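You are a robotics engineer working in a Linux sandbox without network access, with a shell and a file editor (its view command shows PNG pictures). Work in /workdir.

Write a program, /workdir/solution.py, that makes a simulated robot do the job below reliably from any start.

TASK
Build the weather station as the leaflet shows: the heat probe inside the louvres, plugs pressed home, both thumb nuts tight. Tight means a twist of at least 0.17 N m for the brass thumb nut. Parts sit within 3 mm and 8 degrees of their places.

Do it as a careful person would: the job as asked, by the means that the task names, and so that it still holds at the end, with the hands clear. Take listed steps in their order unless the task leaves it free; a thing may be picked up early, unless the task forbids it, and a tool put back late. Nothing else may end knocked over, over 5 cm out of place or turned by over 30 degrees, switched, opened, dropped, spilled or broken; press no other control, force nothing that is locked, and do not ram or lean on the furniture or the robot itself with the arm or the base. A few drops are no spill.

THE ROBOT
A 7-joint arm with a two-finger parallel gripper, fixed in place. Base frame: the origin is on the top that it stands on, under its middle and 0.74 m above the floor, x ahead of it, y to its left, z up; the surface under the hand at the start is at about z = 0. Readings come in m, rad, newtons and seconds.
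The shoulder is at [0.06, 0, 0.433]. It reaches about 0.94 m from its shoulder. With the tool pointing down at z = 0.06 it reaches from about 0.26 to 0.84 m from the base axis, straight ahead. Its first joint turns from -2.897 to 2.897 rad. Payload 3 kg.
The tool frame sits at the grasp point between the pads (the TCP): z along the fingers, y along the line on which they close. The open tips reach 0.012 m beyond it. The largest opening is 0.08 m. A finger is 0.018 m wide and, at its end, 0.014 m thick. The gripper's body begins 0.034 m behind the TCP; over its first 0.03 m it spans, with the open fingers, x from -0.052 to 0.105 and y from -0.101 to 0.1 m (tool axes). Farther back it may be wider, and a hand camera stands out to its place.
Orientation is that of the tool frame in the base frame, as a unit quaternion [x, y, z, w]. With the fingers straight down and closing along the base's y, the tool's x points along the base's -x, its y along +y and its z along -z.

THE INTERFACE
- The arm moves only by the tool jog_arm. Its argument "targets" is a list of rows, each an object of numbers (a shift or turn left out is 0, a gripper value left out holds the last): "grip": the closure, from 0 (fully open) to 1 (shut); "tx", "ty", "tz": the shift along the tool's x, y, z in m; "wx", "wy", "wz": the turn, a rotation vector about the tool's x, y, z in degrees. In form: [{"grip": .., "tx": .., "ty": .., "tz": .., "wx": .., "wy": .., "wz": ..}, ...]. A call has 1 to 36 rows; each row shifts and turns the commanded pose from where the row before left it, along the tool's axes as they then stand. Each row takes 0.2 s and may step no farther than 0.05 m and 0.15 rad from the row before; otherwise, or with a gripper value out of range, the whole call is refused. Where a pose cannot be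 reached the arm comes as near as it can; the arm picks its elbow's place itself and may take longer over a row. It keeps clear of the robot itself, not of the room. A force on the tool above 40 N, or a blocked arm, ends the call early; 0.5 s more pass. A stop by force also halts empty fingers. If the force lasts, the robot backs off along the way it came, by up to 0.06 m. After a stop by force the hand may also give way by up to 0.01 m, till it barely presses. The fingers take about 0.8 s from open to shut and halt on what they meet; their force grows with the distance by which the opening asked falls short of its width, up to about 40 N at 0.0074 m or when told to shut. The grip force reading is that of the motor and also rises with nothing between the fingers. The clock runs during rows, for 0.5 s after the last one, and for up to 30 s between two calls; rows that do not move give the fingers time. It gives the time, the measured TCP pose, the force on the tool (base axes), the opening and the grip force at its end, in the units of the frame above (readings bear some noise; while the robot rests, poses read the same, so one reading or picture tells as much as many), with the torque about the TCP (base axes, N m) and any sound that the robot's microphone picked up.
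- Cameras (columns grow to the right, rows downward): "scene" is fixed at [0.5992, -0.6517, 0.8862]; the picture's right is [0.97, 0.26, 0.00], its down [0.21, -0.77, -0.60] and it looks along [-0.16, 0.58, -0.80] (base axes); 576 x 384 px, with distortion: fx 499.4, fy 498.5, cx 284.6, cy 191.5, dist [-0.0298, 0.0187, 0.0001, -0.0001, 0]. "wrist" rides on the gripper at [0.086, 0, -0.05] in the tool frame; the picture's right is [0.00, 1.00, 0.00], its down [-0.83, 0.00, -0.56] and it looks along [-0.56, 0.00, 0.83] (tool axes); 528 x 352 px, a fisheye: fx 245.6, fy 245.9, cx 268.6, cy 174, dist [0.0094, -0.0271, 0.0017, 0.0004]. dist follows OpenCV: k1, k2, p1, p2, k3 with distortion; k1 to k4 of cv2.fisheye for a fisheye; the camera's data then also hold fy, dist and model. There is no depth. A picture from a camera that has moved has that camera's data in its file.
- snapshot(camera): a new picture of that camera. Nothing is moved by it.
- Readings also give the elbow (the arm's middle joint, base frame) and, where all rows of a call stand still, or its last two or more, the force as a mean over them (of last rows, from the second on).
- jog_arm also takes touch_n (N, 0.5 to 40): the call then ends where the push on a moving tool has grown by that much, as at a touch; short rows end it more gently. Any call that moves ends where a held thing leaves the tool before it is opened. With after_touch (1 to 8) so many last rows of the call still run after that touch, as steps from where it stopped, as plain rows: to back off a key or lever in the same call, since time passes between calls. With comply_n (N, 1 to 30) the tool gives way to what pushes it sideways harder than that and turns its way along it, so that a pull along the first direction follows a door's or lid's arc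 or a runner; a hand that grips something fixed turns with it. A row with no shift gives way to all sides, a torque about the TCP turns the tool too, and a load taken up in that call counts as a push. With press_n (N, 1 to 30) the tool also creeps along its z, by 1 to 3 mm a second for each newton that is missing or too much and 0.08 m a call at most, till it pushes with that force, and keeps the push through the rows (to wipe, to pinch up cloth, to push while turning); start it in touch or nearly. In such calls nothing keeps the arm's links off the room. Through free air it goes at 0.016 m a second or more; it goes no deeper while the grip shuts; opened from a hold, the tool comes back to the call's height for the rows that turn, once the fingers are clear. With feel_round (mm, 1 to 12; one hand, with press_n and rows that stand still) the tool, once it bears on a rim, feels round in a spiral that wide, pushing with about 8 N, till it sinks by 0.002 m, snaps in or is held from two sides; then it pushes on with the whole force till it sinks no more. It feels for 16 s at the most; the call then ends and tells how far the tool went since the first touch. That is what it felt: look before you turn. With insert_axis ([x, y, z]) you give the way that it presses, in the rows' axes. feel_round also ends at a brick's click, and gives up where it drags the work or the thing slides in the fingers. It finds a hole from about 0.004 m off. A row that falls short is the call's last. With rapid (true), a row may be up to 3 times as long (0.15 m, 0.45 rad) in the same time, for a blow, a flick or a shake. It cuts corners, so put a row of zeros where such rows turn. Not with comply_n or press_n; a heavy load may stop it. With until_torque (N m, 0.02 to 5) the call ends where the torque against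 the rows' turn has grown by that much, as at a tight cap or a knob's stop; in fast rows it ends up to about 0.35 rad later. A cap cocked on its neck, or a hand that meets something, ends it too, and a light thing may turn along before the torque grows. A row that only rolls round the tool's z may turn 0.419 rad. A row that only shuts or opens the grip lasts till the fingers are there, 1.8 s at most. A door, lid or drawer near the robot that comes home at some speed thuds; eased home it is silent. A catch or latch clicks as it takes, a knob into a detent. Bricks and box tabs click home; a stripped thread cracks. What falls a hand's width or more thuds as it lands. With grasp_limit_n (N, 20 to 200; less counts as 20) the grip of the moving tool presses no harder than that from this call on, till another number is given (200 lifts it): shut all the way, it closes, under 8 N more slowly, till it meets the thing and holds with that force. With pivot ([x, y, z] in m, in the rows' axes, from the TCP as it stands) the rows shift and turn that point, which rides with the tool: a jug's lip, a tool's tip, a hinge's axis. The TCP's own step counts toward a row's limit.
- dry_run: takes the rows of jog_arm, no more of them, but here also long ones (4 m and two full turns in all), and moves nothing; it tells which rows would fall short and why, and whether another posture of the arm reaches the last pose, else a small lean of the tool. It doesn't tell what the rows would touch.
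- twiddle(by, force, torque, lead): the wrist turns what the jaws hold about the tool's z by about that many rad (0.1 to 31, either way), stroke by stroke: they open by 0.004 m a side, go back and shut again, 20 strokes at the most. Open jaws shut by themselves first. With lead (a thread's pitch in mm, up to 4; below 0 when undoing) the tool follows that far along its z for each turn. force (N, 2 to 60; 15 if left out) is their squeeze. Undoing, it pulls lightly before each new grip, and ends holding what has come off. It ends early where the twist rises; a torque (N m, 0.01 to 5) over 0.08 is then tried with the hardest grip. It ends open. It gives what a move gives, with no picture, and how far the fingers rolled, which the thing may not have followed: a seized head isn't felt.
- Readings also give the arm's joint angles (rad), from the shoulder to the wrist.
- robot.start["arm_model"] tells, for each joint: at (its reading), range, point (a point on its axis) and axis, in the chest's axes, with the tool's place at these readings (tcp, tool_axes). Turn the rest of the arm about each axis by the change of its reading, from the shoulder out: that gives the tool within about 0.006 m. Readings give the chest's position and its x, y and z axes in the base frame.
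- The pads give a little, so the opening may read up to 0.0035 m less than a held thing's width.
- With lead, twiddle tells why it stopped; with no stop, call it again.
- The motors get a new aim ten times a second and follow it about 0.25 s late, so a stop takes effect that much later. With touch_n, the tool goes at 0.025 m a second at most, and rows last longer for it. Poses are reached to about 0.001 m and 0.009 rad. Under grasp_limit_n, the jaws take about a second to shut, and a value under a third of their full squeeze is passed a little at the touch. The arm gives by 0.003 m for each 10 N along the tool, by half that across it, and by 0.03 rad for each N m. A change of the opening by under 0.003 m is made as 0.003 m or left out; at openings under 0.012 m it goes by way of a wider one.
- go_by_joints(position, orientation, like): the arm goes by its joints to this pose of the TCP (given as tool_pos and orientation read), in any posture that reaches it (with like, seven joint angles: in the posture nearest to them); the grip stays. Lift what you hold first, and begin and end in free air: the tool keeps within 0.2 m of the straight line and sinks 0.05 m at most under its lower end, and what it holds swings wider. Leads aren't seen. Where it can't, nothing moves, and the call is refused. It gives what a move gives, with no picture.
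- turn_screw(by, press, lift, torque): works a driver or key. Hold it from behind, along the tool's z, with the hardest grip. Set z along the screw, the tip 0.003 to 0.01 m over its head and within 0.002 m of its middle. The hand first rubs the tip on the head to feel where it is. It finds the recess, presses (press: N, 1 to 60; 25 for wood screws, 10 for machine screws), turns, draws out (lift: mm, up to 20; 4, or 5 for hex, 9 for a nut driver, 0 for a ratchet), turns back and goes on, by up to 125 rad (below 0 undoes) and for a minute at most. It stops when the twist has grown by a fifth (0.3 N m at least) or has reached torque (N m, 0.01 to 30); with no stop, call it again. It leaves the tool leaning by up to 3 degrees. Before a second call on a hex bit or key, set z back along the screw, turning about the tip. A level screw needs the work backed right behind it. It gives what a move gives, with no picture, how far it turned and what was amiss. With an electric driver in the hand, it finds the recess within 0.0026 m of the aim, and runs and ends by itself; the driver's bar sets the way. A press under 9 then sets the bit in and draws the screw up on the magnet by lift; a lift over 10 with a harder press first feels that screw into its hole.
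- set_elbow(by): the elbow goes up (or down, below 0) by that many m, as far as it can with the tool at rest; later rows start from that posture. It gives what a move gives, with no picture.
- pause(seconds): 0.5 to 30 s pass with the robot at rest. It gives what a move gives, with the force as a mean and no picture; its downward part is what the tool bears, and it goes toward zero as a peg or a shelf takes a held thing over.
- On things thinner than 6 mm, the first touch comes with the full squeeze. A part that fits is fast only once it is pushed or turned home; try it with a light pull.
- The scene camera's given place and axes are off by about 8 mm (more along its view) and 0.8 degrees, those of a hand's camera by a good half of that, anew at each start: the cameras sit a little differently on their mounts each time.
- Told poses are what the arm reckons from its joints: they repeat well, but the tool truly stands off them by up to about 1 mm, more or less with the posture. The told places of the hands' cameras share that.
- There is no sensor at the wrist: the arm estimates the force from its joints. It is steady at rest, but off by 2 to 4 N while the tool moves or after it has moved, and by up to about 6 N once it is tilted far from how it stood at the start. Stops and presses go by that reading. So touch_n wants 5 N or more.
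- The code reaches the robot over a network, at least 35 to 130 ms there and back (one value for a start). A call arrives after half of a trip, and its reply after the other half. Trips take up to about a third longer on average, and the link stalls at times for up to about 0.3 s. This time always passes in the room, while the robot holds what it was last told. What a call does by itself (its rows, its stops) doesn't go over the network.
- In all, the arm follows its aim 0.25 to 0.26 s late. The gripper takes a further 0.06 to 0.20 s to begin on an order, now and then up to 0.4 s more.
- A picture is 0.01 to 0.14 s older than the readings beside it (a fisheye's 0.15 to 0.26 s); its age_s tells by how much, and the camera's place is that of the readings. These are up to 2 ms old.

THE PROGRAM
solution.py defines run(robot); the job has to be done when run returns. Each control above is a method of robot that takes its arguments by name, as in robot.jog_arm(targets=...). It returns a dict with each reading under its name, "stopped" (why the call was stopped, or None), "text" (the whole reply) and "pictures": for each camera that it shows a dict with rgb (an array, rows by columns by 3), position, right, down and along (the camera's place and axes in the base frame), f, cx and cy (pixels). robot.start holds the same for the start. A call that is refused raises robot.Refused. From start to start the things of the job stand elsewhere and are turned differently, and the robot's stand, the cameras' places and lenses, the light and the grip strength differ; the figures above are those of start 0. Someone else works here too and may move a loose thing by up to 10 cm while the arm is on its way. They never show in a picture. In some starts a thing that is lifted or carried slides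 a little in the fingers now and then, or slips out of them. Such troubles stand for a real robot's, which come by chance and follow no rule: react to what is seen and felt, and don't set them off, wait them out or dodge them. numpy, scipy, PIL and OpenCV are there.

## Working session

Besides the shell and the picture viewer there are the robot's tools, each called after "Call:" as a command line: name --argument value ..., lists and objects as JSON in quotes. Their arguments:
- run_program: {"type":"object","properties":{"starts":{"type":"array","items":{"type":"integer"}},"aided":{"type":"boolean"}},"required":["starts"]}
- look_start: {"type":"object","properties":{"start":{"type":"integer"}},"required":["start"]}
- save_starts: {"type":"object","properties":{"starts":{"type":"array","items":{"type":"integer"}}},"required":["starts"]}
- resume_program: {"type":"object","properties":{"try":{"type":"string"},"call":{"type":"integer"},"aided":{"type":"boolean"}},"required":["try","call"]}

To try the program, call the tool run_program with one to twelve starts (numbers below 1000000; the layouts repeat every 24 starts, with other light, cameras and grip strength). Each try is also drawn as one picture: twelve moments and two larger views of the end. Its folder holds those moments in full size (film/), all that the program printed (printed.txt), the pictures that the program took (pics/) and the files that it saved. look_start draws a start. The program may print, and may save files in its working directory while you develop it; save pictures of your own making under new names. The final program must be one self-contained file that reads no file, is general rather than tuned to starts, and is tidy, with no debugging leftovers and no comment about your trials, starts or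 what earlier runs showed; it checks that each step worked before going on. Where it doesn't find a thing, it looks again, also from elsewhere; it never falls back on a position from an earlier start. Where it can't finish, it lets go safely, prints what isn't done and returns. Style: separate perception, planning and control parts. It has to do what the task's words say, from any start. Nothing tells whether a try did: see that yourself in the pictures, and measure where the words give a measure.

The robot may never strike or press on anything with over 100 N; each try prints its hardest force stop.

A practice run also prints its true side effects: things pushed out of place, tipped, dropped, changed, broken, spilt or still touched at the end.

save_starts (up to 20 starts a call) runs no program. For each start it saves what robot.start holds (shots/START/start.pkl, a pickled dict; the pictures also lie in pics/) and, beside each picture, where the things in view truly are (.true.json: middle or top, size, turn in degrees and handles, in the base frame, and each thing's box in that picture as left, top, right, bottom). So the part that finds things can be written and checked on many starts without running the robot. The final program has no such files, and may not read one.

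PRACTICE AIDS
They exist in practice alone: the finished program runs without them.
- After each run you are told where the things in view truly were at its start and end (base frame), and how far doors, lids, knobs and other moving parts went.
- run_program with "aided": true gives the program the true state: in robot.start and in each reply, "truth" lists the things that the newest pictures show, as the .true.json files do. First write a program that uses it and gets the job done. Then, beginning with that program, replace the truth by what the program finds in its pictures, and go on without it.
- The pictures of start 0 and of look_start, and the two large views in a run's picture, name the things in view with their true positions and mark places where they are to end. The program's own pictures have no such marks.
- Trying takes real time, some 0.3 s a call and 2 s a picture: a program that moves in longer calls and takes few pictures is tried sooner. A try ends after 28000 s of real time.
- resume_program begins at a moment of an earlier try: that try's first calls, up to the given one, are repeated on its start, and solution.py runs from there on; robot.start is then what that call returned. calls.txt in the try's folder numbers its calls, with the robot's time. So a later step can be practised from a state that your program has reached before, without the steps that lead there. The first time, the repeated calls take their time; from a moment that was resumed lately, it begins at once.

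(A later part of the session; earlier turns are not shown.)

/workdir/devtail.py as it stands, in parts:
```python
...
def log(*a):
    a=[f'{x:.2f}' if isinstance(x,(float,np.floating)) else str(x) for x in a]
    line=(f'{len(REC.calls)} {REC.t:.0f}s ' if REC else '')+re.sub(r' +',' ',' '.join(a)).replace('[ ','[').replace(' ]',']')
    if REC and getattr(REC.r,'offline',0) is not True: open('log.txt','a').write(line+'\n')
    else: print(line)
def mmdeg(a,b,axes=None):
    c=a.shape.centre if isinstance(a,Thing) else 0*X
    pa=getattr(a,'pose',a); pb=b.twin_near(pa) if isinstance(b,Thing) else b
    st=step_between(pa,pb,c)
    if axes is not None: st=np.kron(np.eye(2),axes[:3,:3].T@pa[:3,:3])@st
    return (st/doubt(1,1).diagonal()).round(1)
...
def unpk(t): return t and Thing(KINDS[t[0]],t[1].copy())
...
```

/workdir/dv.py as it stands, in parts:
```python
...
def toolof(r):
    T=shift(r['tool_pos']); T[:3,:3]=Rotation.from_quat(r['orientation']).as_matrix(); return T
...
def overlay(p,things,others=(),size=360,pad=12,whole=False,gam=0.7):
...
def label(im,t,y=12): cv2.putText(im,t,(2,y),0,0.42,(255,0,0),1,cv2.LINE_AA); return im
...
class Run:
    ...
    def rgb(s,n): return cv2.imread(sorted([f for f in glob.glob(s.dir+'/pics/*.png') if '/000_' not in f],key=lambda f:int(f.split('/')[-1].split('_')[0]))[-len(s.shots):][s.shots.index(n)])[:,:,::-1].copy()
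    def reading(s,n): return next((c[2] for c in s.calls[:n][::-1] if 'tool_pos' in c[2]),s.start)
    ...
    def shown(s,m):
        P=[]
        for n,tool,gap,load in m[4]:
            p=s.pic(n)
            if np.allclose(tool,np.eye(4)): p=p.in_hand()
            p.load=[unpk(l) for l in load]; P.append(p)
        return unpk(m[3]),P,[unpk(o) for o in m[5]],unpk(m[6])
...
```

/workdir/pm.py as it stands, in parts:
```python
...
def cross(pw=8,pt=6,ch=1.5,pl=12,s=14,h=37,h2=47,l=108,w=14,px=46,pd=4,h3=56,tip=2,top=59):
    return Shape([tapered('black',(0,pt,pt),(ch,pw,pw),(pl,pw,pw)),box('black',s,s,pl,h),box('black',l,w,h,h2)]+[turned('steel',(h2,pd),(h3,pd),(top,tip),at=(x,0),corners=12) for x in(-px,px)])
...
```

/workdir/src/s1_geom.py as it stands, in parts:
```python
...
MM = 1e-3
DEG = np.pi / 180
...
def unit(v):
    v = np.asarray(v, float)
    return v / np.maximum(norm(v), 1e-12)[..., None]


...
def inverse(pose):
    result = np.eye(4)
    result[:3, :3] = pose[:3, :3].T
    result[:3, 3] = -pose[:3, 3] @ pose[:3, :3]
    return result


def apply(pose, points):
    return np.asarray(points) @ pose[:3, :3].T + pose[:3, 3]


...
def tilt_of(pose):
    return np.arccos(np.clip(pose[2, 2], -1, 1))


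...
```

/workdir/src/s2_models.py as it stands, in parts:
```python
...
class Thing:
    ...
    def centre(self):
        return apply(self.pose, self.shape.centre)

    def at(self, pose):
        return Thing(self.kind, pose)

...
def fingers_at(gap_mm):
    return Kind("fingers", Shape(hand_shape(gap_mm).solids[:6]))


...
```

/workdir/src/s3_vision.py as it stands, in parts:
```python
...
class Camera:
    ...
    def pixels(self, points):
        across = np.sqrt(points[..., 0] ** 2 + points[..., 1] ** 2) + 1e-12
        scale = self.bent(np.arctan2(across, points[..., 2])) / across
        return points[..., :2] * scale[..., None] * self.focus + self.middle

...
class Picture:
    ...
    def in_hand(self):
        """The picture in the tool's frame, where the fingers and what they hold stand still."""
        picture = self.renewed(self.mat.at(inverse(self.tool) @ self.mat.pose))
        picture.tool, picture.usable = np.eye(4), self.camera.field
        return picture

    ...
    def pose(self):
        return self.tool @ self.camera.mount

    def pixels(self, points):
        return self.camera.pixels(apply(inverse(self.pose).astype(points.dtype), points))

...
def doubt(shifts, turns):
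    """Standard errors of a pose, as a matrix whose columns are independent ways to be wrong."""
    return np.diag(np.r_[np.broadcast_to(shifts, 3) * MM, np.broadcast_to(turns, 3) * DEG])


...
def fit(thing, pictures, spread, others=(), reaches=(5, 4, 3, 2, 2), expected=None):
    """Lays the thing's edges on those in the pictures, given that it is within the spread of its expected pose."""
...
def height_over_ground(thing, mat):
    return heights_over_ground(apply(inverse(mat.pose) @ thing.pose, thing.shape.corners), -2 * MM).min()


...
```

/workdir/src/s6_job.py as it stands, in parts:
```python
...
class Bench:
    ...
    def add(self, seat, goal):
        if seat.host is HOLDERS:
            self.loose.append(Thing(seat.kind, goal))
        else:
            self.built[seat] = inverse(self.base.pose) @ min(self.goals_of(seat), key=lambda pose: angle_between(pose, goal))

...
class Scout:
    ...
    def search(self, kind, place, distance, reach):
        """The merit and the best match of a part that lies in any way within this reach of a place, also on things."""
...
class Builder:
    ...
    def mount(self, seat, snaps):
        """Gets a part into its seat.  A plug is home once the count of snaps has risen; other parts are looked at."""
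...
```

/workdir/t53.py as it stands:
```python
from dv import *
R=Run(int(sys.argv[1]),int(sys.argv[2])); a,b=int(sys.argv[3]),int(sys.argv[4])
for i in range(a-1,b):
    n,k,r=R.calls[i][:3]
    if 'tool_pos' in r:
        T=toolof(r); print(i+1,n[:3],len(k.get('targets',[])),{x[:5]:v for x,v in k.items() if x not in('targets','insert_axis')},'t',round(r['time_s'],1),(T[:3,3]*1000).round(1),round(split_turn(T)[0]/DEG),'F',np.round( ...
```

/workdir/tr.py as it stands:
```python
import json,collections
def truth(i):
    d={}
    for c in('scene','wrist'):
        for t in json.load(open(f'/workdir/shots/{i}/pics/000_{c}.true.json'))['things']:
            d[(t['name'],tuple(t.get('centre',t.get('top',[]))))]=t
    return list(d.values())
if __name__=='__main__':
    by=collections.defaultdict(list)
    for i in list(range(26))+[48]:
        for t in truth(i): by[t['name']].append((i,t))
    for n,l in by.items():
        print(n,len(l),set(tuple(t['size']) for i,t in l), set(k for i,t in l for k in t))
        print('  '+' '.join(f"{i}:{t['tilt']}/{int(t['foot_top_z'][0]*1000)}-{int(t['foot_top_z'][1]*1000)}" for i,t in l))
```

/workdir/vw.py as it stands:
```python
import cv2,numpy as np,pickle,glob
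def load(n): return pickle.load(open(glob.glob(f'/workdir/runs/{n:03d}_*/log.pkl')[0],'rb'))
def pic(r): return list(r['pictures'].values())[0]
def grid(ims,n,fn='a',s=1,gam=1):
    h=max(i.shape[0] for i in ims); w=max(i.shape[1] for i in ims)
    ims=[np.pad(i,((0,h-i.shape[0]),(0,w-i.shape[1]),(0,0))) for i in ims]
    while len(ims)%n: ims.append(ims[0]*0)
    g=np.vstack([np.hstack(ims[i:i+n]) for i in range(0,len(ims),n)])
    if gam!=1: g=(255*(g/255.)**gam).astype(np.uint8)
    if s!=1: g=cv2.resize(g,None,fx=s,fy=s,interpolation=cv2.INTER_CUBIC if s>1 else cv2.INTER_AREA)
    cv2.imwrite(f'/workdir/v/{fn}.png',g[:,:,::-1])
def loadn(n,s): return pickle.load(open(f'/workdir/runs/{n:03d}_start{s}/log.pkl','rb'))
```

```bash
cd /workdir && sed -n '/^class Sight/,/^def find_base/p' src/s3_vision.py; sed -n '/^def nearest_pictures/,$p' src/s3_vision.py
```

```text
class Sight:
    """The edges and the skin of a thing that one picture should show, with other things in the way."""

    def __init__(self, thing, picture, others=()):
        self.thing, self.picture = thing, picture
        others = list(others) + picture.load
        eye, centre = picture.pose[:3, 3], thing.centre
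        self.eye = apply(inverse(thing.pose), eye)
        offsets = np.reshape([other.centre - eye for other in others], (-1, 3))
        aside = norm(np.cross(offsets, unit(centre - eye)))
        self.others = [other for other, gap in zip(others, aside) if gap < other.shape.radius + thing.shape.radius]

    def unhidden(self, columns):
        room = apply(self.thing.pose, columns[0])
        shown = np.flatnonzero(sample(self.picture.usable, self.picture.pixels(room)) > 0.9)
        for other in self.others:
            back = inverse(other.pose)
            shown = shown[~other.shape.hides(apply(back, self.picture.pose[:3, 3]), apply(back, room[shown]))]
        return [column[shown] for column in columns]

    @cached_property
    def marks(self):
        return self.unhidden(self.thing.shape.marks_seen(self.eye))

    @cached_property
    def patches(self):
        return self.unhidden(self.thing.shape.patches_seen(self.eye, 150))

    def pixels(self, poses, points):
        seen = np.float32(inverse(self.picture.pose) @ poses)
        return self.picture.camera.pixels(np.float32(points) @ seen[:, :3, :3].transpose(0, 2, 1) + seen[:, None, :3, 3])

    @cached_property
    def length(self):
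        """The length of the edges in view, in pixels."""
        points, spans, _ = self.marks
        poses = self.thing.pose[None]
        return float(norm(self.pixels(poses, points + spans) - self.pixels(poses, points)).sum())

    def edge_likeness(self, poses, soft=False):
        points, spans, outward = (column[::len(column) // 200 + 1] for column in self.marks)
        pixels = self.pixels(poses, points)
        stretches = self.pixels(poses, points + spans) - pixels
        found = sample(self.picture.soft_edge_map if soft else self.picture.edge_map, pixels)
        lengths = norm(stretches) * np.maximum(norm(outward), 0.4)
        return np.einsum("nmi,nmi,nm->n", found, doubled(stretches), lengths) / (lengths.sum(1) + 1)

    def paint_likeness(self, poses):
        points, paints, weights = self.patches
        pixels = self.pixels(poses, points)
        return sum((sample(self.picture.paint_map(paint), pixels[:, paints == paint]) @ weights[paints == paint]
                    for paint in np.unique(paints)), np.zeros(len(poses))) / (weights.sum() + 0.5)

    def edge_misses(self, reach):
        """For each mark: how far off the nearest edge is (px), a weight, and how the mark moves across itself.

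        It moves with the six ways to nudge the pose, with a swelling outline and with bright areas that spread.
        """
        picture, pose = self.picture, self.thing.pose
        points, spans, outward = self.marks
        pixels, ahead, *probes = picture.pixels(apply(pose, [points, points + spans] + [
            points + 1e-5 * axis for axis in (X, Y, Z)]))
        along = unit(ahead - pixels)
        across = along[:, ::-1] * [-1, 1]
        offsets = np.arange(-reach - 1, reach + 1.1, 0.5)
        line = pixels[:, None] + offsets[:, None] * across[:, None]
        profile = sum(sample(picture.sharp, line + side * along[:, None], cv2.INTER_CUBIC) for side in (-1.2, 0, 1.2))
        changes = (profile[:, 2:] - profile[:, :-2]) / 3
        steps = norm(changes)
        before, step, after = steps[:, :-2], steps[:, 1:-1], steps[:, 2:]
        appeal = ((step >= before) & (step > after) & (step > 1.5 + picture.grain)) * step / (step + 10)
        appeal = appeal * np.exp(-0.5 * (offsets[2:-2] / (0.6 * reach)) ** 2)
        best = np.arange(len(points)), appeal.argmax(1)
        before, step, after = before[best], step[best], after[best]
        misses = offsets[2:-2][best[1]] + np.clip(0.25 * (after - before) / (2 * step - before - after + 1e-6), -1, 1)
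        weights = (appeal[best] > 0) * step ** 2 / (step ** 2 + 64) * np.minimum(norm(ahead - pixels) / 3, 1)
        slopes = np.stack([np.sum((probe - pixels) * across, 1) / 1e-5 for probe in probes], 1)
        return misses, weights, np.c_[slopes, np.cross(points - self.thing.shape.centre, slopes),
                                      np.sign(np.sum(slopes * outward, 1)), np.sign(changes[:, 1:-1][best].sum(1))]

    def equations(self, reach):
        """The normal equations for the nudge that lays the marks on the picture's edges."""
        misses, weights, slopes = self.edge_misses(reach)
        weighted = slopes * (4 * weights / (1 + (misses / (0.25 * reach)) ** 2))[:, None]
        system = weighted.T @ np.c_[slopes, misses]
        system -= system[:, 6:8] @ np.linalg.solve(system[6:, 6:8] + np.eye(2) / EDGE_BIAS ** 2, system[6:])
        return system[:6, :6], system[:6, 8]


def sights_of(thing, pictures, others=()):
    sights = [Sight(thing, picture, others) for picture in pictures]
    return [sight for sight in sights if sight.length > 15]


def likeness(thing, pictures, others=()):
    """How well the pictures bear out the thing's edges and its paints: each up to 1, less if little of it shows."""
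    sights, poses = sights_of(thing, pictures, others), thing.pose[None]
    total = sum((sight.length * np.r_[sight.edge_likeness(poses), sight.paint_likeness(poses)] for sight in sights),
                np.zeros(2))
    return total / np.hypot(sum(sight.length for sight in sights), 150)


def doubt(shifts, turns):
    """Standard errors of a pose, as a matrix whose columns are independent ways to be wrong."""
    return np.diag(np.r_[np.broadcast_to(shifts, 3) * MM, np.broadcast_to(turns, 3) * DEG])


def climb(thing, pictures, spread, others=(), rounds=4, tries=200):
    """Shakes a rough pose within the spread and keeps what looks most like the pictures."""
    chance, centre = np.random.default_rng(0), thing.shape.centre
    for number in range(rounds):
        steps = chance.normal(size=(tries, spread.shape[1])) @ spread.T * 0.65 ** number
        steps[0] = 0
        poses = np.tile(np.eye(4), (tries, 1, 1))
        poses[:, :3, :3] = Rotation.from_rotvec(steps[:, 3:]).as_matrix()
        poses[:, :3, 3] = centre + steps[:, :3] - poses[:, :3, :3] @ centre
        poses = thing.pose @ poses
        scores = np.zeros(tries)
        for sight in sights_of(thing, pictures, others):
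            scores += sight.length * (sight.edge_likeness(poses, soft=True) + 0.3 * sight.paint_likeness(poses))
        thing = thing.at(poses[scores.argmax()])
    return thing


def fit(thing, pictures, spread, others=(), reaches=(5, 4, 3, 2, 2), expected=None):
    """Lays the thing's edges on those in the pictures, given that it is within the spread of its expected pose."""
    expected, centre = thing.pose if expected is None else expected, thing.shape.centre
    stiffness = np.linalg.inv(spread @ spread.T)
    for reach in reaches:
        matrix, pull = stiffness.copy(), -stiffness @ step_between(expected, thing.pose, centre)
        for sight in sights_of(thing, pictures, others):
            more_matrix, more_pull = sight.equations(reach)
            matrix, pull = matrix + more_matrix, pull + more_pull
        thing = thing.at(nudged(thing.pose, np.linalg.solve(matrix, pull), centre))
    return thing


def find_base(mat, pictures):
def nearest_pictures(thing, pictures, count=4):
    showing = [picture for picture in pictures if in_view(thing, picture) > 0.6]
    return sorted(showing, key=lambda picture: norm(picture.pose[:3, 3] - thing.centre))[:count]


def merit(thing, pictures, others):
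    """How believable a find is: it has to show, look right, and not sink into the ground or into other things.

    Louvres and roof may take on the table's colour, and each has to match better than the other would in its place.
    """
    edges, paints = likeness(thing, pictures, others)
    faults = 2 * max(overlap(thing, others) - 0.2, 0) + 0.05 * max(-height_over_ground(thing, pictures[0].mat) / MM - 3, 0)
    if thing.kind in LOOKALIKES:
        lead = likeness(Thing(LOOKALIKES[thing.kind], thing.pose), pictures, others) - (edges, paints)
        faults, paints = faults + np.clip(lead @ (15, 4), 0, 0.7), max(paints, 0.3)
    return min(edges, likeness(thing, pictures)[0] + 0.06) * (1 + 0.5 * paints) + 0.1 * paints - faults


def slack(thing, settled=False):
    """How far off a guess tends to be.  If the thing has settled on level ground, its tilt is known."""
    swing = min(5 * MM / thing.shape.radius / DEG, 12)
    spread = doubt((2, 2, 1), (0.2, 0.2, swing)) if settled else doubt(2, swing)
    return np.kron(np.eye(2), thing.pose[:3, :3].T) @ spread


def sharpen(thing, pictures, others, settled=False):
    """The pose that a rough guess comes to when it is fitted to the pictures."""
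    spread = slack(thing, settled)
    seen = fit(climb(thing, pictures, spread, others), pictures, 2 * spread, others, (4, 3, 2, 2), thing.pose)
    return read_post(seen, pictures, others) if thing.kind is SOLAR and not settled else seen


def refine(thing, pictures, others):
    """The merit and the exact pose of a loose part that is roughly known; standing in a holder or lying flat is likeliest."""
    for holder in HOLDERS_FOR.get(thing.kind, ()):
        if thing.off(pictures[0].mat.pose @ holder) < 5 * MM:
            finds = [(0, fit(thing, pictures, doubt((1.5, 1.5, 0.4), (0.3, 0.3, 1)), others))]
            break
    else:
        finds = [(0, sharpen(thing.at_rest(), pictures, others, settled=True))]
    finds.append((0.07, sharpen(thing, pictures, others)))
    return max(((merit(seen, pictures, others) - oddness, seen) for oddness, seen in finds), key=lambda entry: entry[0])


def read_post(panel, pictures, others):
    """The solar panel turned so that its post shows and bears on something; its face looks the same two ways round."""
    def evidence(thing):
        sights = sights_of(Thing(SOLAR_POST, thing.pose), pictures, [Thing(SOLAR_FACE, thing.pose), *others])
        post = sum(sight.length * (sight.edge_likeness(thing.pose[None])[0] - 0.15) for sight in sights)
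        gap = min([height_over_ground(thing, pictures[0].mat)]
                  + [other.shape.distance(apply(inverse(other.pose) @ thing.pose, thing.shape.cloud)).min() for other in others])
        if OPT.get("post"): print(f"({post:.0f} h{gap / MM:.0f})", end="")  #DEV
        return post + 150 * min(merit(thing, pictures, others), 0.8) - 3 * max(abs(gap) / MM - 2, 0)

    flipped = panel.at(nudged(panel.pose, np.r_[0 * X, np.pi * PANEL[:3, 2]], PANEL[:3, 3] * MM))
    flipped = fit(climb(flipped, pictures, doubt(2, 10), others, rounds=6, tries=600), pictures, doubt(2, 5), others)
    return flipped if evidence(flipped) > evidence(panel) + 8 else panel


def read_print(cell, pictures):
    """The cell pack turned so that its print lies where the pictures show it; its box looks the same four ways round."""
    strokes = np.vstack([np.linspace(a, b, 4) for stroke in CELL_PRINT for a, b in zip(stroke, stroke[1:])])
    ink, blank = np.c_[strokes, np.full(len(strokes), 22)] * MM, oblong(17, 36, 22, radius=2) * MM

    def contrast(pose):
        facing = [picture for picture in pictures if unit(picture.pose[:3, 3] - cell.centre) @ pose[:3, 2] > 0.35]
        return np.mean([sample(picture.tones, picture.pixels(apply(pose, ink)))[:, 0].mean()
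                        - np.median(sample(picture.tones, picture.pixels(apply(pose, blank)))[:, 0])
                        for picture in facing] or [0.15])

    poses = [nudged(cell.pose, np.r_[0 * X, np.pi * axis], cell.shape.centre) for axis in (0 * X, X, Y, Z)]
    log("print", np.array([contrast(pose) for pose in poses]))  #DEV
    return cell.at(max(poses, key=contrast))


def measure_held(held, pictures, gap):
    """How well the held part shows and where it is in the tool's frame, even if it has slid between the pads."""
    pictures, fingers = [picture.in_hand() for picture in pictures], [Thing(fingers_at(round(gap / MM + 1)), np.eye(4))]
    to_part = np.kron(np.eye(2), held.pose[:3, :3].T)
    firm = fit(held, pictures, to_part @ doubt((0.3, 0.7, 0.15), (0.5, 0.5, 1.2)), fingers, (6, 4, 3, 2, 2))
    finds = [(likeness(firm, pictures[-1:], fingers)[0], firm)]
    for scale in (0.4, 1):
        slid = climb(held, pictures[-1:], scale * to_part @ doubt((6, 0.7, 7), (1.5, 16, 1.5)), fingers, rounds=6, tries=600)
        slid = fit(slid, pictures[-1:], to_part @ doubt((2, 1, 2), (1, 4, 1.5)), fingers, (3, 2, 2))
        score = likeness(slid, pictures[-1:], fingers)[0]
        finds.append((min(score, 1.6 * score - 0.36) - 0.06 - 0.2 * angle_between(slid.pose, held.pose), slid))
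    score, seen = max(finds, key=lambda entry: entry[0])
    log("held", np.array([find[0] for find in finds]), mmdeg(held, seen, np.eye(4))); show("held", seen, pictures[-1:], fingers[:0])  #DEV
    return score, held.at(seen.twin_near(held.pose))


def measure_host(host, pictures, others):
    """The exact pose of a thing that bears a seat, which may be some mm from where it is thought to be."""
    slid = climb(host, pictures, doubt((3, 3, 0.5), (0.01, 0.01, 1)), others, rounds=5, tries=400)
    finds = [fit(guess, pictures, doubt(1, 0.7), others) for guess in (host, slid)]
    return finds[np.argmax([likeness(seen, pictures, others)[0] for seen in finds] - np.array([0, 0.04]))]


def measure_nut(seated, pictures, others):
    """The nut that belongs in this pose, where it stands on its rod, or None if it does not show there."""
    nuts = [fit(seated.at(shift(Z * height * MM) @ seated.pose), pictures, doubt((1.2, 1.2, 2), 0.5), others, (7, 5, 3, 2))
            for height in (0, 3, 6, 9)]
    score, nut = max(((likeness(nut, pictures, others)[0], nut) for nut in nuts), key=lambda entry: entry[0])
    log("nut", score, mmdeg(seated, nut)[:3], vs_truth(nut)); show("nut", nut, pictures, others)  #DEV
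    return nut if score > 0.3 else None


def follow_station(station, pictures, others, roam):
    """The station where the pictures show it, or None.  It stands level, and may have slid by about so many mm."""
    level = shift(*station.pose[:2, 3], (pictures[0].mat.pose @ BASE_ON_MAT)[2, 3]) @ turn(Z * heading_of(station.pose))
    guesses = [station.at(level)]
    if roam:
        spread = doubt((roam, roam, 0.3), (0.01, 0.01, min(roam, 12)))
        guesses.append(climb(guesses[0], pictures, spread, others, rounds=8, tries=150 * roam))
    finds = [fit(guess, pictures, doubt((3, 3, 0.8), (0.12, 0.12, 1.5)), others, (7, 5, 4, 3, 2, 2)) for guess in guesses]
    score, seen = max(((likeness(seen, pictures, others)[0], seen) for seen in finds), key=lambda entry: entry[0])
    log("base", *[roam] * (roam > 0), score, mmdeg(station, seen))  #DEV
    return seen if score > 0.33 else None


def find(kind, ballot, others, groups=("upright", "stable", "leaning")):
    """The best match in the ballot for a part of this kind, and its merit; plainer ways to lie are preferred."""
    rough, finds, mat = [], [(0, None)], ballot.pictures[0].mat
    for holder in HOLDERS_FOR.get(kind, ()):
        guess = Thing(kind, mat.pose @ holder)
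        pictures = nearest_pictures(guess, ballot.pictures)
        if pictures:
            thing = fit(guess, pictures, doubt((1, 1, 0.3), (0.1, 0.1, 1)), others, (3, 2, 2))
            if merit(thing, pictures, others) > SURE:
                return merit(thing, pictures, others), thing
    for group in groups:
        settled = group in ("upright", "stable")
        for guess in ballot.guesses(kind, group, 6):
            height = height_over_ground(guess, mat)
            guess.pose[2, 3] -= height * (height < 6 * MM)
            pictures = nearest_pictures(guess, ballot.pictures)
            if pictures and overlap(guess, others) < 0.4:
                guess = climb(guess, pictures, slack(guess, settled), others, rounds=2, tries=100)
                rough.append((merit(guess, pictures, others) + 0.1 * (not settled), guess, pictures, settled))
    for _, thing, pictures, settled in sorted(rough, key=lambda entry: -entry[0])[:4]:
        for level in (True, False)[not settled:]:
            thing = sharpen(thing, pictures, others, level)
            oddness = 0.07 * (not level) + 0.03 * (tilt_of(thing.pose) > 45 * DEG)
            finds.append((merit(thing, pictures, others) - oddness, thing))
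    score, thing = max(finds, key=lambda entry: entry[0])
    if thing and kind is CELL:
        thing = read_print(thing, nearest_pictures(thing, ballot.pictures))
    return score, thing
```

```bash
cd /workdir && awk '$1>=445 && $1<=489 || $1>=985 && $1<=1027' runs/020_start143/log.txt | grep -v "elbow\|base" | cut -c1-150; python - <<'E'
from dv import *
R=Run(20,143); ims=[]
for m in R.shows:
    if (m[1] in (135,) or 455<=m[1]<=489 or 986<=m[1]<=1027) and m[2]!='host':
        t,P,O,H=R.shown(m)
        for p,e in list(zip(P,m[4]))[-1 if m[2]!='search' else 0:]:
            ims.append(label(overlay(p,[t],O,280,pad=20),f'{m[1]} {m[2]} p{e[0]} t{tilt_of(t.pose)/DEG:.0f}'))
print(len(ims)); grid(ims[:20],5,s=1,gam=1)
E
```

```text
449 1144s search smoke sniffer [0.39 0.2 0.] 0.26 0.63 [0.52 0.03 0.01] 
455 1160s search smoke sniffer [0.52 0.03 0.01] 0.14 0.51 [0.53 0.02 0.01] 
455 1160s plan 196
460 1186s take cost 4.77 w 19 open 31 lean -30 pitch 60 at [-6. 0. 20.]
460 1186s seen 0.80 0.65 [1. 0.7 1.4 4.4 0.6 -0.] 
463 1191s seen 0.75 0.58 [0.2 -0. -0.6 -0. 0.1 -0.] 
467 1196s shut 17.60
469 1198s held [0.3 0.33 0.37] [-16.2 1. 16.7 1.4 19.4 2.4]
474 1207s held [0.62 0.48 0.51] [-0.1 -0. -0. 0.1 0.2 0.1]
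476 1210s held [0.66 0.53 0.52] [-0.1 -0. 0. 0.1 0.1 0.1]
480 1217s poke [0.32 -0.19 5.03] 0.10
480 1217s poke [0.32 -0.19 5.03] 0.10
481 1219s poke [-0.02 -0.36 -2.37] 0.10
482 1220s  s -3.2/-0
483 1222s  s -4.3/-1
484 1223s  s -5.4/1
489 1239s SETBACK it did not sit right
985 2522s search smoke sniffer [0.91 0.45 0.] 0.26 0.15 [0.87 0.27 0.04] 
985 2522s SETBACK it could not be put in as it was held
985 2522s plan 196
989 2543s take cost 4.52 w 19 open 31 lean -30 pitch 60 at [-6. 0. 25.]
989 2543s seen 0.93 0.62 [1.2 1.1 -1.5 0.8 0.2 -0.] 
992 2548s seen 0.84 0.52 [-0.1 0.2 0.1 0.7 0.3 0.] 
996 2553s shut 17.60
998 2555s held [0.38 0.29 0.3] [0.2 -0.1 -0. 0.5 0.2 0.9]
1003 2569s held [0.51 0.53 0.52] [-9.7 0.5 5.1 0.3 -14. 0.1]
1005 2573s held [0.69 0.61 0.57] [0.1 0. 0. -0. -0. -0.1]
1009 2580s poke [-0.19 0.19 5.] 0.26
1009 2580s poke [-0.19 0.19 5.] 0.26
1010 2582s poke [-0.29 0.58 -1.5] 0.26
1011 2583s  s -1.5/3
1012 2584s  s -1.7/9
1013 2585s  s -1.8/12
1014 2586s  s -1.9/16
1015 2587s  s -2.0/20
1016 2589s  s -2.5/22
1017 2590s  s -3.4/22
1018 2591s  s -4.6/23
1019 2592s  s -4.8/28
1020 2593s  s -5.0/29
1027 2614s SETBACK it did not sit right
16
```

View /workdir/v/a.png

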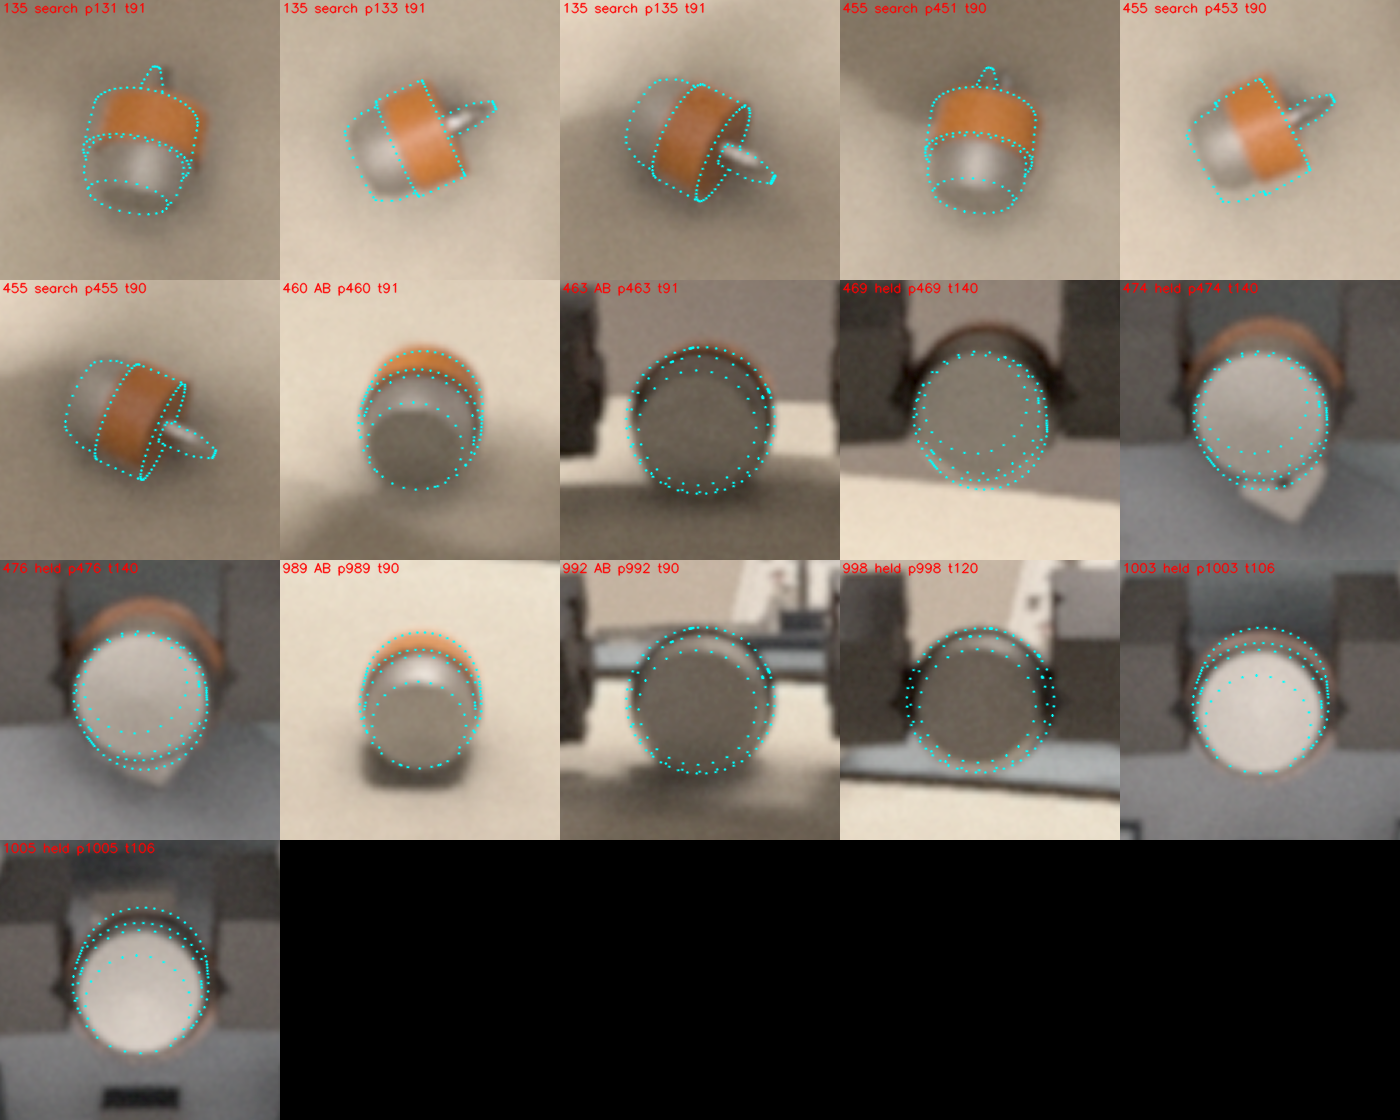

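```bash
cd /workdir && python - <<'E'
import glob,re
for d in sorted(glob.glob('runs/01[89]_start*')+glob.glob('runs/020_start*')):
    step='';prev=''
    for l in open(d+'/log.txt'):
        if '=====' in l: step=' '.join(l.split()[4:6])
        if ' take ' in l: tk=re.search(r'pitch (\S+)',l).group(1)
        m=re.search(r'held \[(.*?)\] \[(.*?)\]',l)
        if m:
            v=list(map(float,m.group(2).split()))
            if max(map(abs,v[:3]))>2.2 or max(map(abs,v[3:]))>4.5: print(d[6:8],d[14:],l.split()[0],step,'p'+tk,prev,m.group(1),'|',m.group(2))
        w=l.split()
        if len(w)>2 and w[2] not in('base','host'): prev=w[2]
E
grep -n "def mmdeg" -A6 devtail.py
```

```text
18 1 202 cell pack p20 shut 0.56 0.63 0.62 | -2.6 0.2 2.6 0.4 3.7 -0.4
18 1 748 thumb nut p0 shut 0.25 0.45 0.45 | -0.4 0.1 2.7 -4.2 7.5 0.
18 1 768 thumb nut p20 shut 0.49 0.5 0.49 | 2.1 0.1 0.2 0.2 7.2 0.1
18 17 263 cell pack p50 held 0.61 0.61 0.6 | -3.6 -0.9 3.3 1. 2.4 -0.6
18 2 147 cell pack p40 shut 0.46 0.75 0.75 | -0. -0.2 2.7 -0.4 1.3 -0.1
18 2 186 cell pack p120 shut 0.29 0.42 0.26 | -1.8 -0.5 2.8 1.7 7.7 0.3
18 2 214 cell pack p-50 shut 0.67 0.68 0.68 | -5.5 -1.1 3.5 0.4 -1.1 0.4
18 2 341 screen louvre p0 held 0.16 0.73 0.71 | -0.2 -0. 5.4 1.4 -0.3 0.1
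18 2 1036 stub aerial p20 shut 0.32 0.36 0.36 | -0.7 -0.1 3.7 0.2 -3.2 0.1
18 2 1118 wind vane p10 shut 0.32 0.41 0.58 | 0.6 0.7 -0.3 -4.1 -0.7 7.2
18 2 1151 cup wheel p10 shut 0.68 0.63 0.62 | -0.3 -0.2 0.1 -0.6 -0.8 -5.9
18 23 38 smoke sniffer p20 shut 0.48 0.54 0.52 | 3.6 0.1 0. -0.5 0.4 -0.2
18 23 51 smoke sniffer p20 poke 0.35 0.55 0.55 | 0.3 0. -2.4 -0.1 0.7 -0.
18 23 148 smoke sniffer p60 held 0.44 0.54 0.55 | -10.5 -0.7 5.1 0.7 -14.4 1.
18 23 231 logger board p20 shut 0.48 0.56 0.56 | 1. -0.3 -2.3 2.7 0.4 1.3
18 4 35 smoke sniffer p0 shut 0.44 0.44 0.44 | 2.8 -0.3 -1.7 0.1 0.3 -0.
19 100 163 cell pack p40 shut 0.62 0.66 0.68 | -3. -0.4 2.5 -0.3 -0.3 -1.7
19 100 167 cell pack p40 held 0.63 0.61 0.65 | -3.3 0.6 0.9 -0.9 -7.4 -1.2
19 100 822 solar panel p30 shut 0.48 0.65 0.65 | -0.4 -0.3 2.8 0.6 2.2 0.4
19 100 928 stub aerial p80 held 0.27 0.31 0.33 | 0.7 -0.2 -5.6 0.1 -7.3 0.5
19 100 1058 stub aerial p90 feel 0.35 0.36 0.36 | 4.6 0.1 -2.8 0. -5.1 -0.
19 100 1113 stub aerial p90 feel 0.31 0.33 0.33 | -6.3 -0. -3.3 -0. 1.7 0.3
19 100 1170 stub aerial p80 ~ 0.39 0.42 0.4 | -1.4 -0.3 -2.9 0.1 -4. 0.7
19 100 1204 stub aerial p80 poke 0.29 0.36 0.36 | -4.9 0.2 -5.2 -0.1 2.3 -0.3
19 100 1271 stub aerial p90 feel 0.31 0.34 0.34 | -5.9 0. -4.3 -0. 1.3 0.2
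19 100 1274 stub aerial p90 poke 0.4 0.4 0.42 | 7.7 0. 2.8 0.1 -9.3 -0.1
19 101 38 smoke sniffer p20 shut 0.49 0.53 0.54 | 4.3 0. -1.3 0.8 1.1 0.3
19 104 174 radio module p-30 shut 0.29 0.43 0.48 | -0.7 0.1 -1. 1.9 6. 0.1
19 105 745 solar panel p-20 shut 0.37 0.54 0.55 | 2.8 0.1 0.9 -0. -0.2 -0.3
19 113 273 screen louvre p0 held 0.19 0.62 0.62 | 0.3 0. 2.8 -1. -0.3 0.
19 115 202 cell pack p40 shut 0.5 0.72 0.71 | 0.2 0.1 2.8 0.4 -1.2 0.3
19 115 430 screen louvre p-10 shut 0.36 0.78 0.78 | 2.3 -0.1 0.1 0.6 0.1 0.4
19 115 460 screen roof p40 shut 0.23 0.43 0.5 | 6.8 0.6 -1.8 -2.5 -7.7 4.1
19 120 38 smoke sniffer p-10 shut 0.28 0.39 0.36 | 0.8 -0.3 -3. -1.4 -0.7 0.3
19 120 270 screen louvre p0 held 0.11 0.71 0.7 | 0.1 -0. 6.8 0.1 0.1 -0.
19 121 104 logger board p20 held 0.42 0.5 0.5 | -0.7 -0. 2.7 0.4 -0.7 0.2
19 121 377 screen louvre p10 shut 0.5 0.76 0.74 | 2.3 0.6 1.5 -1.3 -2.8 0.6
20 124 705 solar panel p30 feel 0.69 0.77 0.77 | 2.6 0.4 -1.1 -1.2 0.5 0.5
20 124 834 cup wheel p10 shut 0.72 0.65 0.63 | 0.5 1.2 -0.1 0.5 -0.1 -7.6
20 125 283 cell pack p20 held 0.22 0.55 0.53 | -1.4 -0.1 4.6 -0.5 1.6 0.4
20 125 510 screen louvre p20 shut 0.33 0.62 0.61 | -2.9 -0.6 5.8 4.9 -4.4 1.5
20 125 515 screen louvre p20 held 0.42 0.65 0.66 | -2.2 -0.5 5.2 4.9 -0.2 2.5
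20 127 50 smoke sniffer p10 feel 0.46 0.53 0.54 | 3.3 0.2 -3.2 -0.4 2.3 -0.
20 127 231 screen louvre p0 shut 0.46 0.65 0.65 | 3. 0. -0. 0.2 -0.5 0.6
20 143 38 smoke sniffer p20 shut 0.36 0.39 0.32 | 3.3 0. 0.6 0.4 1.3 0.1
20 143 60 smoke sniffer p20 feel 0.44 0.52 0.53 | -12.1 0.6 3.6 0.3 -15.4 -0.3
20 143 469 smoke sniffer p60 shut 0.3 0.33 0.37 | -16.2 1. 16.7 1.4 19.4 2.4
20 143 893 smoke sniffer p60 held 0.51 0.54 0.54 | -8.7 0.2 5.5 0.9 -14.3 1.7
20 143 1003 smoke sniffer p60 held 0.51 0.53 0.52 | -9.7 0.5 5.1 0.3 -14. 0.1
20 143 1062 smoke sniffer p-90 shut 0.55 0.59 0.59 | 3.6 -0.1 -1. 0. 5.6 0.1
20 145 194 radio module p0 shut 0.63 0.64 -0.03 | -3.4 -0.1 1.1 1.1 0.1 1.2
20 145 224 screen louvre p0 held 0.23 0.69 0.69 | -0.1 -0. 4.4 0.3 0.4 0.
28:def mmdeg(a,b,axes=None):
29-    c=a.shape.centre if isinstance(a,Thing) else 0*X
30-    pa=getattr(a,'pose',a); pb=b.twin_near(pa) if isinstance(b,Thing) else b
31-    st=step_between(pa,pb,c)
32-    if axes is not None: st=np.kron(np.eye(2),axes[:3,:3].T@pa[:3,:3])@st
33-    return (st/doubt(1,1).diagonal()).round(1)
34-def vs_truth(t):
```

```bash
cd /workdir && python t53.py 20 143 28 37 | cut -c1-120;  python t53.py 19 101 28 37 | cut -c1-120; python t53.py 18 23 28 37 | cut -c1-120; python - <<'E'
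from dv import *
ims=[]
for r,s in ((20,143),(19,101),(18,23)):
    R=Run(r,s)
    for n in (32,38,45):
        im=R.rgb(n)[125:235,214:324]; ims.append(label(cv2.resize(im,None,fx=4,fy=4,interpolation=cv2.INTER_CUBIC),f'{s} {n}'))
grid(ims,3,s=1,gam=0.7)
E
```

```text
28 jog 10 {} t 82.0 [811.2 235.3  65. ] -174 F [-2. -2.  1.] gap 30.6  
30 jog 6 {'touch': 7.0} t 84.3 [811.7 238.   50.7] -174 F [-0. -2.  2.] gap 30.6  
31 jog 12 {'touch': 7.0} t 87.3 [821.1 238.8  24.1] -174 F [-0. -2.  2.] gap 30.6  
33 jog 2 {} t 88.8 [821.1 238.8  24.2] -174 F [-0. -2.  2.] gap 30.6  
34 jog 2 {} t 89.7 [821.4 237.8  24.3] -174 F [-1. -1.  1.] gap 30.6  
35 jog 2 {} t 90.7 [821.1 238.9  25. ] -174 F [-1. -1.  1.] gap 30.6  
36 jog 1 {} t 91.8 [821.1 238.9  25.1] -174 F [-1. -2.  1.] gap 17.8  
37 jog 10 {} t 94.4 [821.9 238.7  60. ] -174 F [-1. -1.  1.] gap 17.8  
28 jog 10 {} t 82.4 [787.9 218.8  65.3] 171 F [-1. -1. -0.] gap 30.9  
30 jog 6 {'touch': 7.0} t 84.8 [789.7 219.1  49.5] 171 F [0. 0. 2.] gap 30.9  
31 jog 12 {'touch': 7.0} t 87.7 [799.2 217.9  23.1] 171 F [-0. -1.  1.] gap 30.9  
33 jog 2 {} t 89.3 [800.  216.4  24.4] 171 F [ 0.  2. -0.] gap 30.9  
34 jog 2 {} t 90.3 [799.  217.5  24.4] 171 F [ 0.  1. -1.] gap 30.9  
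35 jog 2 {} t 91.3 [799.6 216.6  24.3] 171 F [0. 1. 0.] gap 30.9  
36 jog 1 {} t 92.4 [799.6 216.6  24.2] 171 F [-0.  0.  1.] gap 18.0  
37 jog 10 {} t 95.2 [799.6 216.8  59.8] 171 F [-0.  1.  0.] gap 18.0  
28 jog 10 {} t 81.2 [810.  234.   65.8] -170 F [ 1.  1. -0.] gap 30.8  
30 jog 6 {'touch': 7.0} t 83.3 [812.1 232.9  49.1] -170 F [ 1.  0. -2.] gap 30.8  
31 jog 12 {'touch': 7.0} t 86.2 [821.4 234.7  22.2] -170 F [1. 1. 1.] gap 30.8  
33 jog 2 {} t 87.6 [822.3 234.3  24.4] -170 F [ 1.  1. -0.] gap 30.8  
34 jog 2 {} t 88.6 [822.  233.4  24.7] -170 F [ 0. -0.  0.] gap 30.8  
35 jog 2 {} t 89.5 [822.2 234.6  24.2] -170 F [2. 1. 1.] gap 30.8  
36 jog 1 {} t 90.5 [822.3 234.6  24.4] -170 F [2. 1. 1.] gap 18.1  
37 jog 9 {} t 92.9 [822.1 234.7  58.8] -170 F [ 2.  1. -0.] gap 18.1  
```

View /workdir/v/a.png

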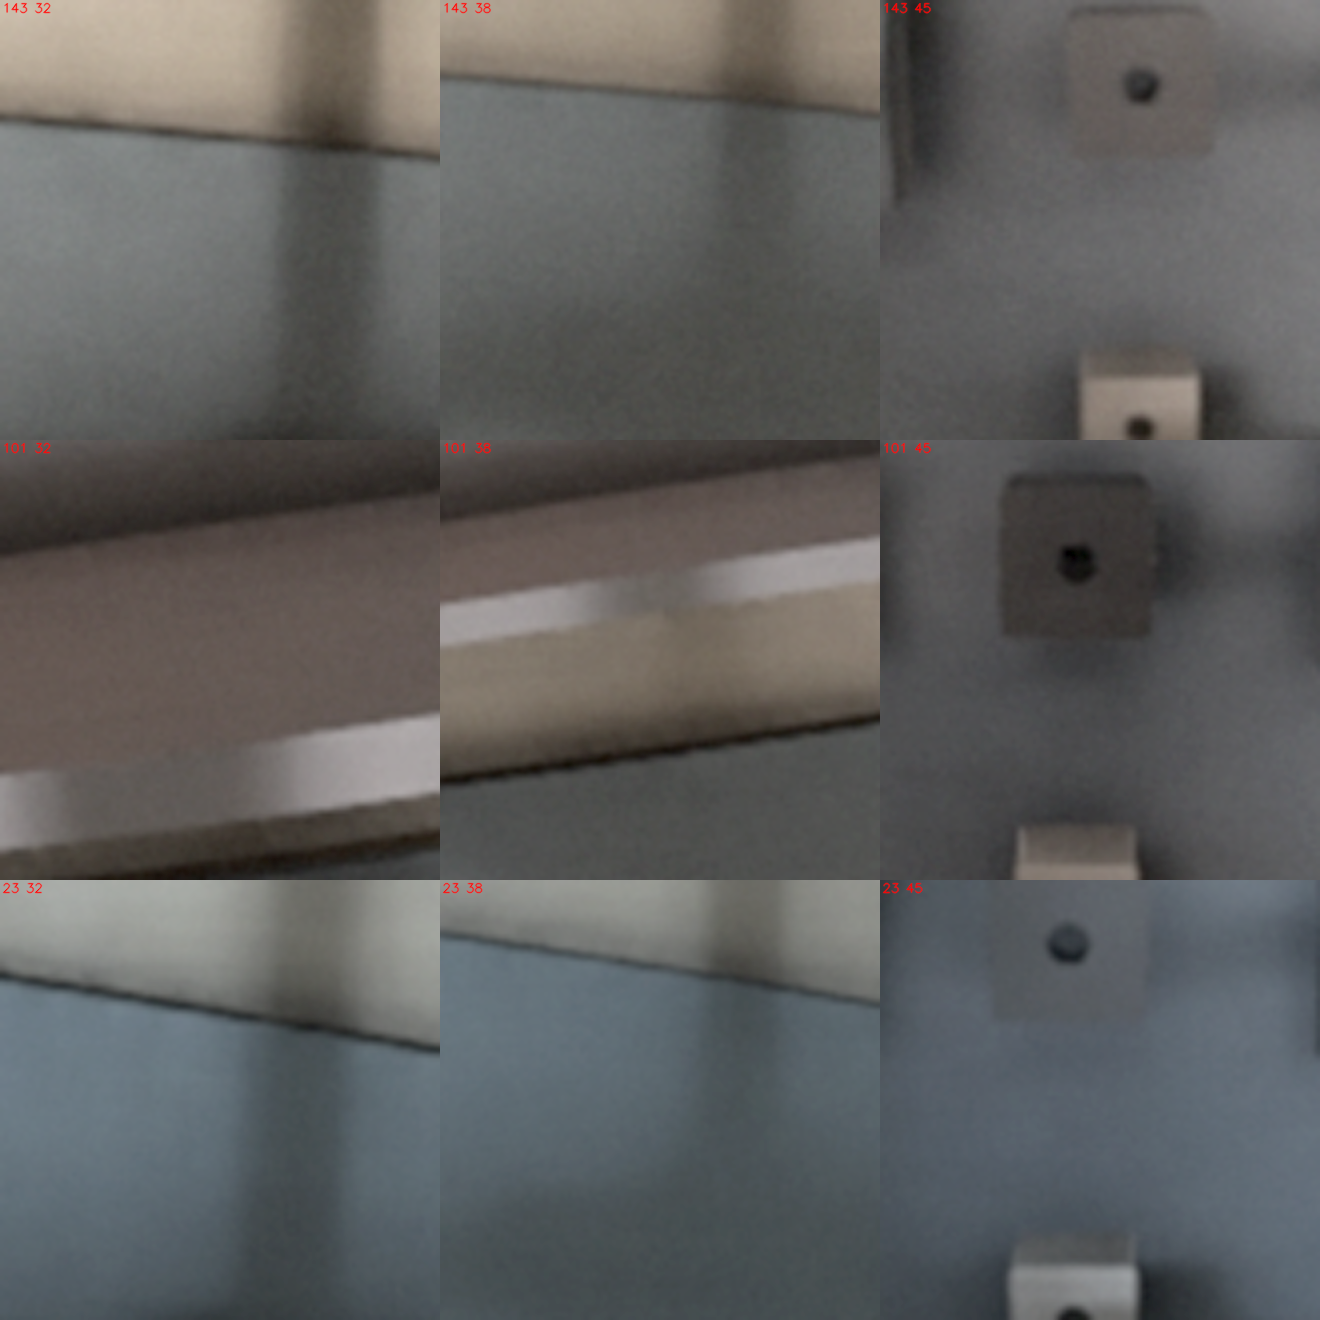

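```bash
cd /workdir && cat > t71.py <<'E'
from dv import *
kinds=sys.argv[1].split(',')
for d in sorted(glob.glob('runs/01[9]_start*')+glob.glob('runs/02*_start*')+['runs/018_start23','runs/018_start4']):
    r,s=int(d[5:8]),int(d.split('start')[1]); R=Run(r,s); S=R.shows; done=set()
    for i,m in enumerate(S[:-4]):
        if m[2]=='AB' and S[i+1][2]=='held' and unpk(m[3]).kind.name.split()[1] in kinds and unpk(m[3]).kind.name not in done:
            t,P,O,H=R.shown(m); p=P[-1]; done.add(t.kind.name); T=p.tool
            cam=R.cam.mount[:3,3]; c=apply(inverse(T),t.centre); ray=unit(c-cam); acr=np.cross(Y,ray)
            def show_(a,b): 
                d=b.centre-a.centre; return f"{d@ray/MM:5.1f} {d@acr/MM:4.1f} {mmdeg(a,b,np.eye(4))[4]:4.1f}"
            h0=t.at(inverse(T)@t.pose); tp=np.kron(np.eye(2),h0.pose[:3,:3].T)
            one=fit(h0,[p.in_hand()],tp@doubt((3,1,3),0.3),[],(3,2,2,2))
            n=S[i+1][1]; k=max(j for j in range(m[1],n) if R.calls[j-1][2].get('gripper_force',0)<20); h1=t.at(inverse(toolof(R.reading(k)))@t.pose); h1.pose[1,3]-=h1.centre[1]
            out=f"{r} {s} {t.kind.name[-5:]} p{180-tilt_of(h0.pose)/DEG:.0f} hz{height_over_ground(t,R.mat)/MM:4.1f} open {show_(h0,one)}"
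            for mm in [x for x in S[i+1:i+6] if x[2]=='held'][:3:2]:
                h,PP,_,_=R.shown(mm); fi=[Thing(fingers_at(round(R.reading(mm[1])['finger_gap']/MM+1)),np.eye(4))]
                out+=f" | used {show_(h1,h)} free {show_(h1,fit(h,PP,tp@doubt((3,1,3),0.3),fi,(3,2,2,2),h1.pose))}"
            print(out)
E
python t71.py sniffer
```

```text
18 23 iffer p20 hz-0.9 open  -1.9 -0.1 -0.0 | used  -3.0  1.9  0.4 free  -3.3  2.0  0.0 | used  -3.1  1.9 -0.1 free  -4.0  1.9 -0.0
18 4 iffer p0 hz-0.5 open  -0.1 -0.0  0.1 | used  -3.2  0.3  0.3 free  -1.8  0.2  0.1 | used  -3.2  0.5  0.0 free  -2.7  0.5 -0.0
19 100 iffer p0 hz-1.2 open   0.3 -0.0  0.1 | used  -1.9 -0.7  1.1 free  -0.9 -0.8  0.2 | used  -1.8 -0.8  1.2 free  -0.6 -1.0  0.1
19 101 iffer p19 hz-1.1 open  -1.5  0.1  0.2 | used  -4.3  1.1  1.1 free  -4.5  1.0  0.0 | used  -4.3  1.1  1.6 free  -4.6  1.0  0.1
19 104 iffer p10 hz-1.0 open  -0.5 -0.0  0.2 | used  -0.2  0.4  0.3 free   0.4  0.4  0.1 | used  -0.3  0.6  1.4 free  -1.4  0.6  0.1
19 105 iffer p10 hz 0.1 open  -1.0  0.1 -0.0 | used   0.2 -0.3 -0.1 free  -1.1 -0.3 -0.1 | used   0.1 -0.3  0.3 free  -0.3 -0.3  0.1
19 113 iffer p10 hz-0.4 open  -0.4 -0.0  0.1 | used  -0.0  0.1  0.1 free  -0.1  0.2 -0.0 | used   0.1  0.0  1.1 free   0.7 -0.1  0.2
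19 115 iffer p10 hz-0.2 open  -0.2  0.0  0.1 | used  -0.1  0.2 -0.4 free  -0.5  0.2 -0.1 | used  -0.2  0.3  0.2 free   0.7  0.3  0.1
19 120 iffer p10 hz-1.0 open  -1.2  0.1  0.1 | used  -2.4 -2.0 -0.7 free  -2.0 -2.0  0.0 | used  -2.4 -2.0  0.1 free  -2.1 -2.0  0.0
19 121 iffer p10 hz-0.7 open  -1.8  0.1  0.2 | used  -0.1  0.1 -0.8 free  -2.6  0.4 -0.2 | used  -0.4  0.2 -0.7 free  -2.0  0.4 -0.0
20 124 iffer p0 hz-0.6 open   0.3 -0.1  0.1 | used  -0.2  0.3 -0.2 free  -0.3  0.4  0.1 | used  -0.3  0.5 -0.3 free  -0.2  0.4  0.1
20 125 iffer p20 hz-0.7 open  -1.6 -0.0  0.1 | used   0.9 -1.3  0.6 free  -0.3 -1.6 -0.0 | used   1.2 -1.7  0.5 free   1.1 -1.7  0.0
20 127 iffer p10 hz-0.5 open  -0.0 -0.1  0.2 | used  -0.2  0.2  0.1 free  -1.2  0.3  0.1 | used  -0.4  0.3  1.0 free  -1.5  0.2  0.2
20 137 iffer p10 hz-0.8 open  -2.0  0.1  0.1 | used  -0.5  0.8 -0.1 free   1.2  1.0  0.1 | used  -0.5  1.0  0.7 free   0.2  0.8  0.1
20 143 iffer p20 hz-1.0 open  -2.4 -0.0  0.0 | used  -2.4  2.3  1.3 free  -3.3  2.2  0.0 | used  -2.5  2.3  0.5 free  -3.3  2.2 -0.0
20 145 iffer p10 hz-0.5 open   0.9 -0.1  0.0 | used   0.3 -0.5 -0.1 free  -0.8 -0.5 -0.1 | used   0.3 -0.5  0.1 free  -0.1 -0.5  0.0
```

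```bash
cd /workdir && python - <<'E'
from dv import *
ims=[]
for r,s in ((20,143),(19,101),(18,23),(19,120)):
    R=Run(r,s); ns=[m[1] for m in R.shows if m[2] in('AB','held')]
    for n in (ns[1],ns[2],ns[4]):
        u,v=np.int32(R.cam.pixels(apply(inverse(R.cam.mount),0*X)))
        im=cv2.resize(R.rgb(n)[v-45:v+40,u-55:u+55],None,fx=4,fy=4,interpolation=cv2.INTER_CUBIC)
        for y in range(0,340,40): cv2.line(im,(0,y),(440,y),(0,255,0),1)
        ims.append(label(im,f'{s} {n}'))
grid(ims,3,s=1,gam=0.7)
E
```

```text
(no output)
```

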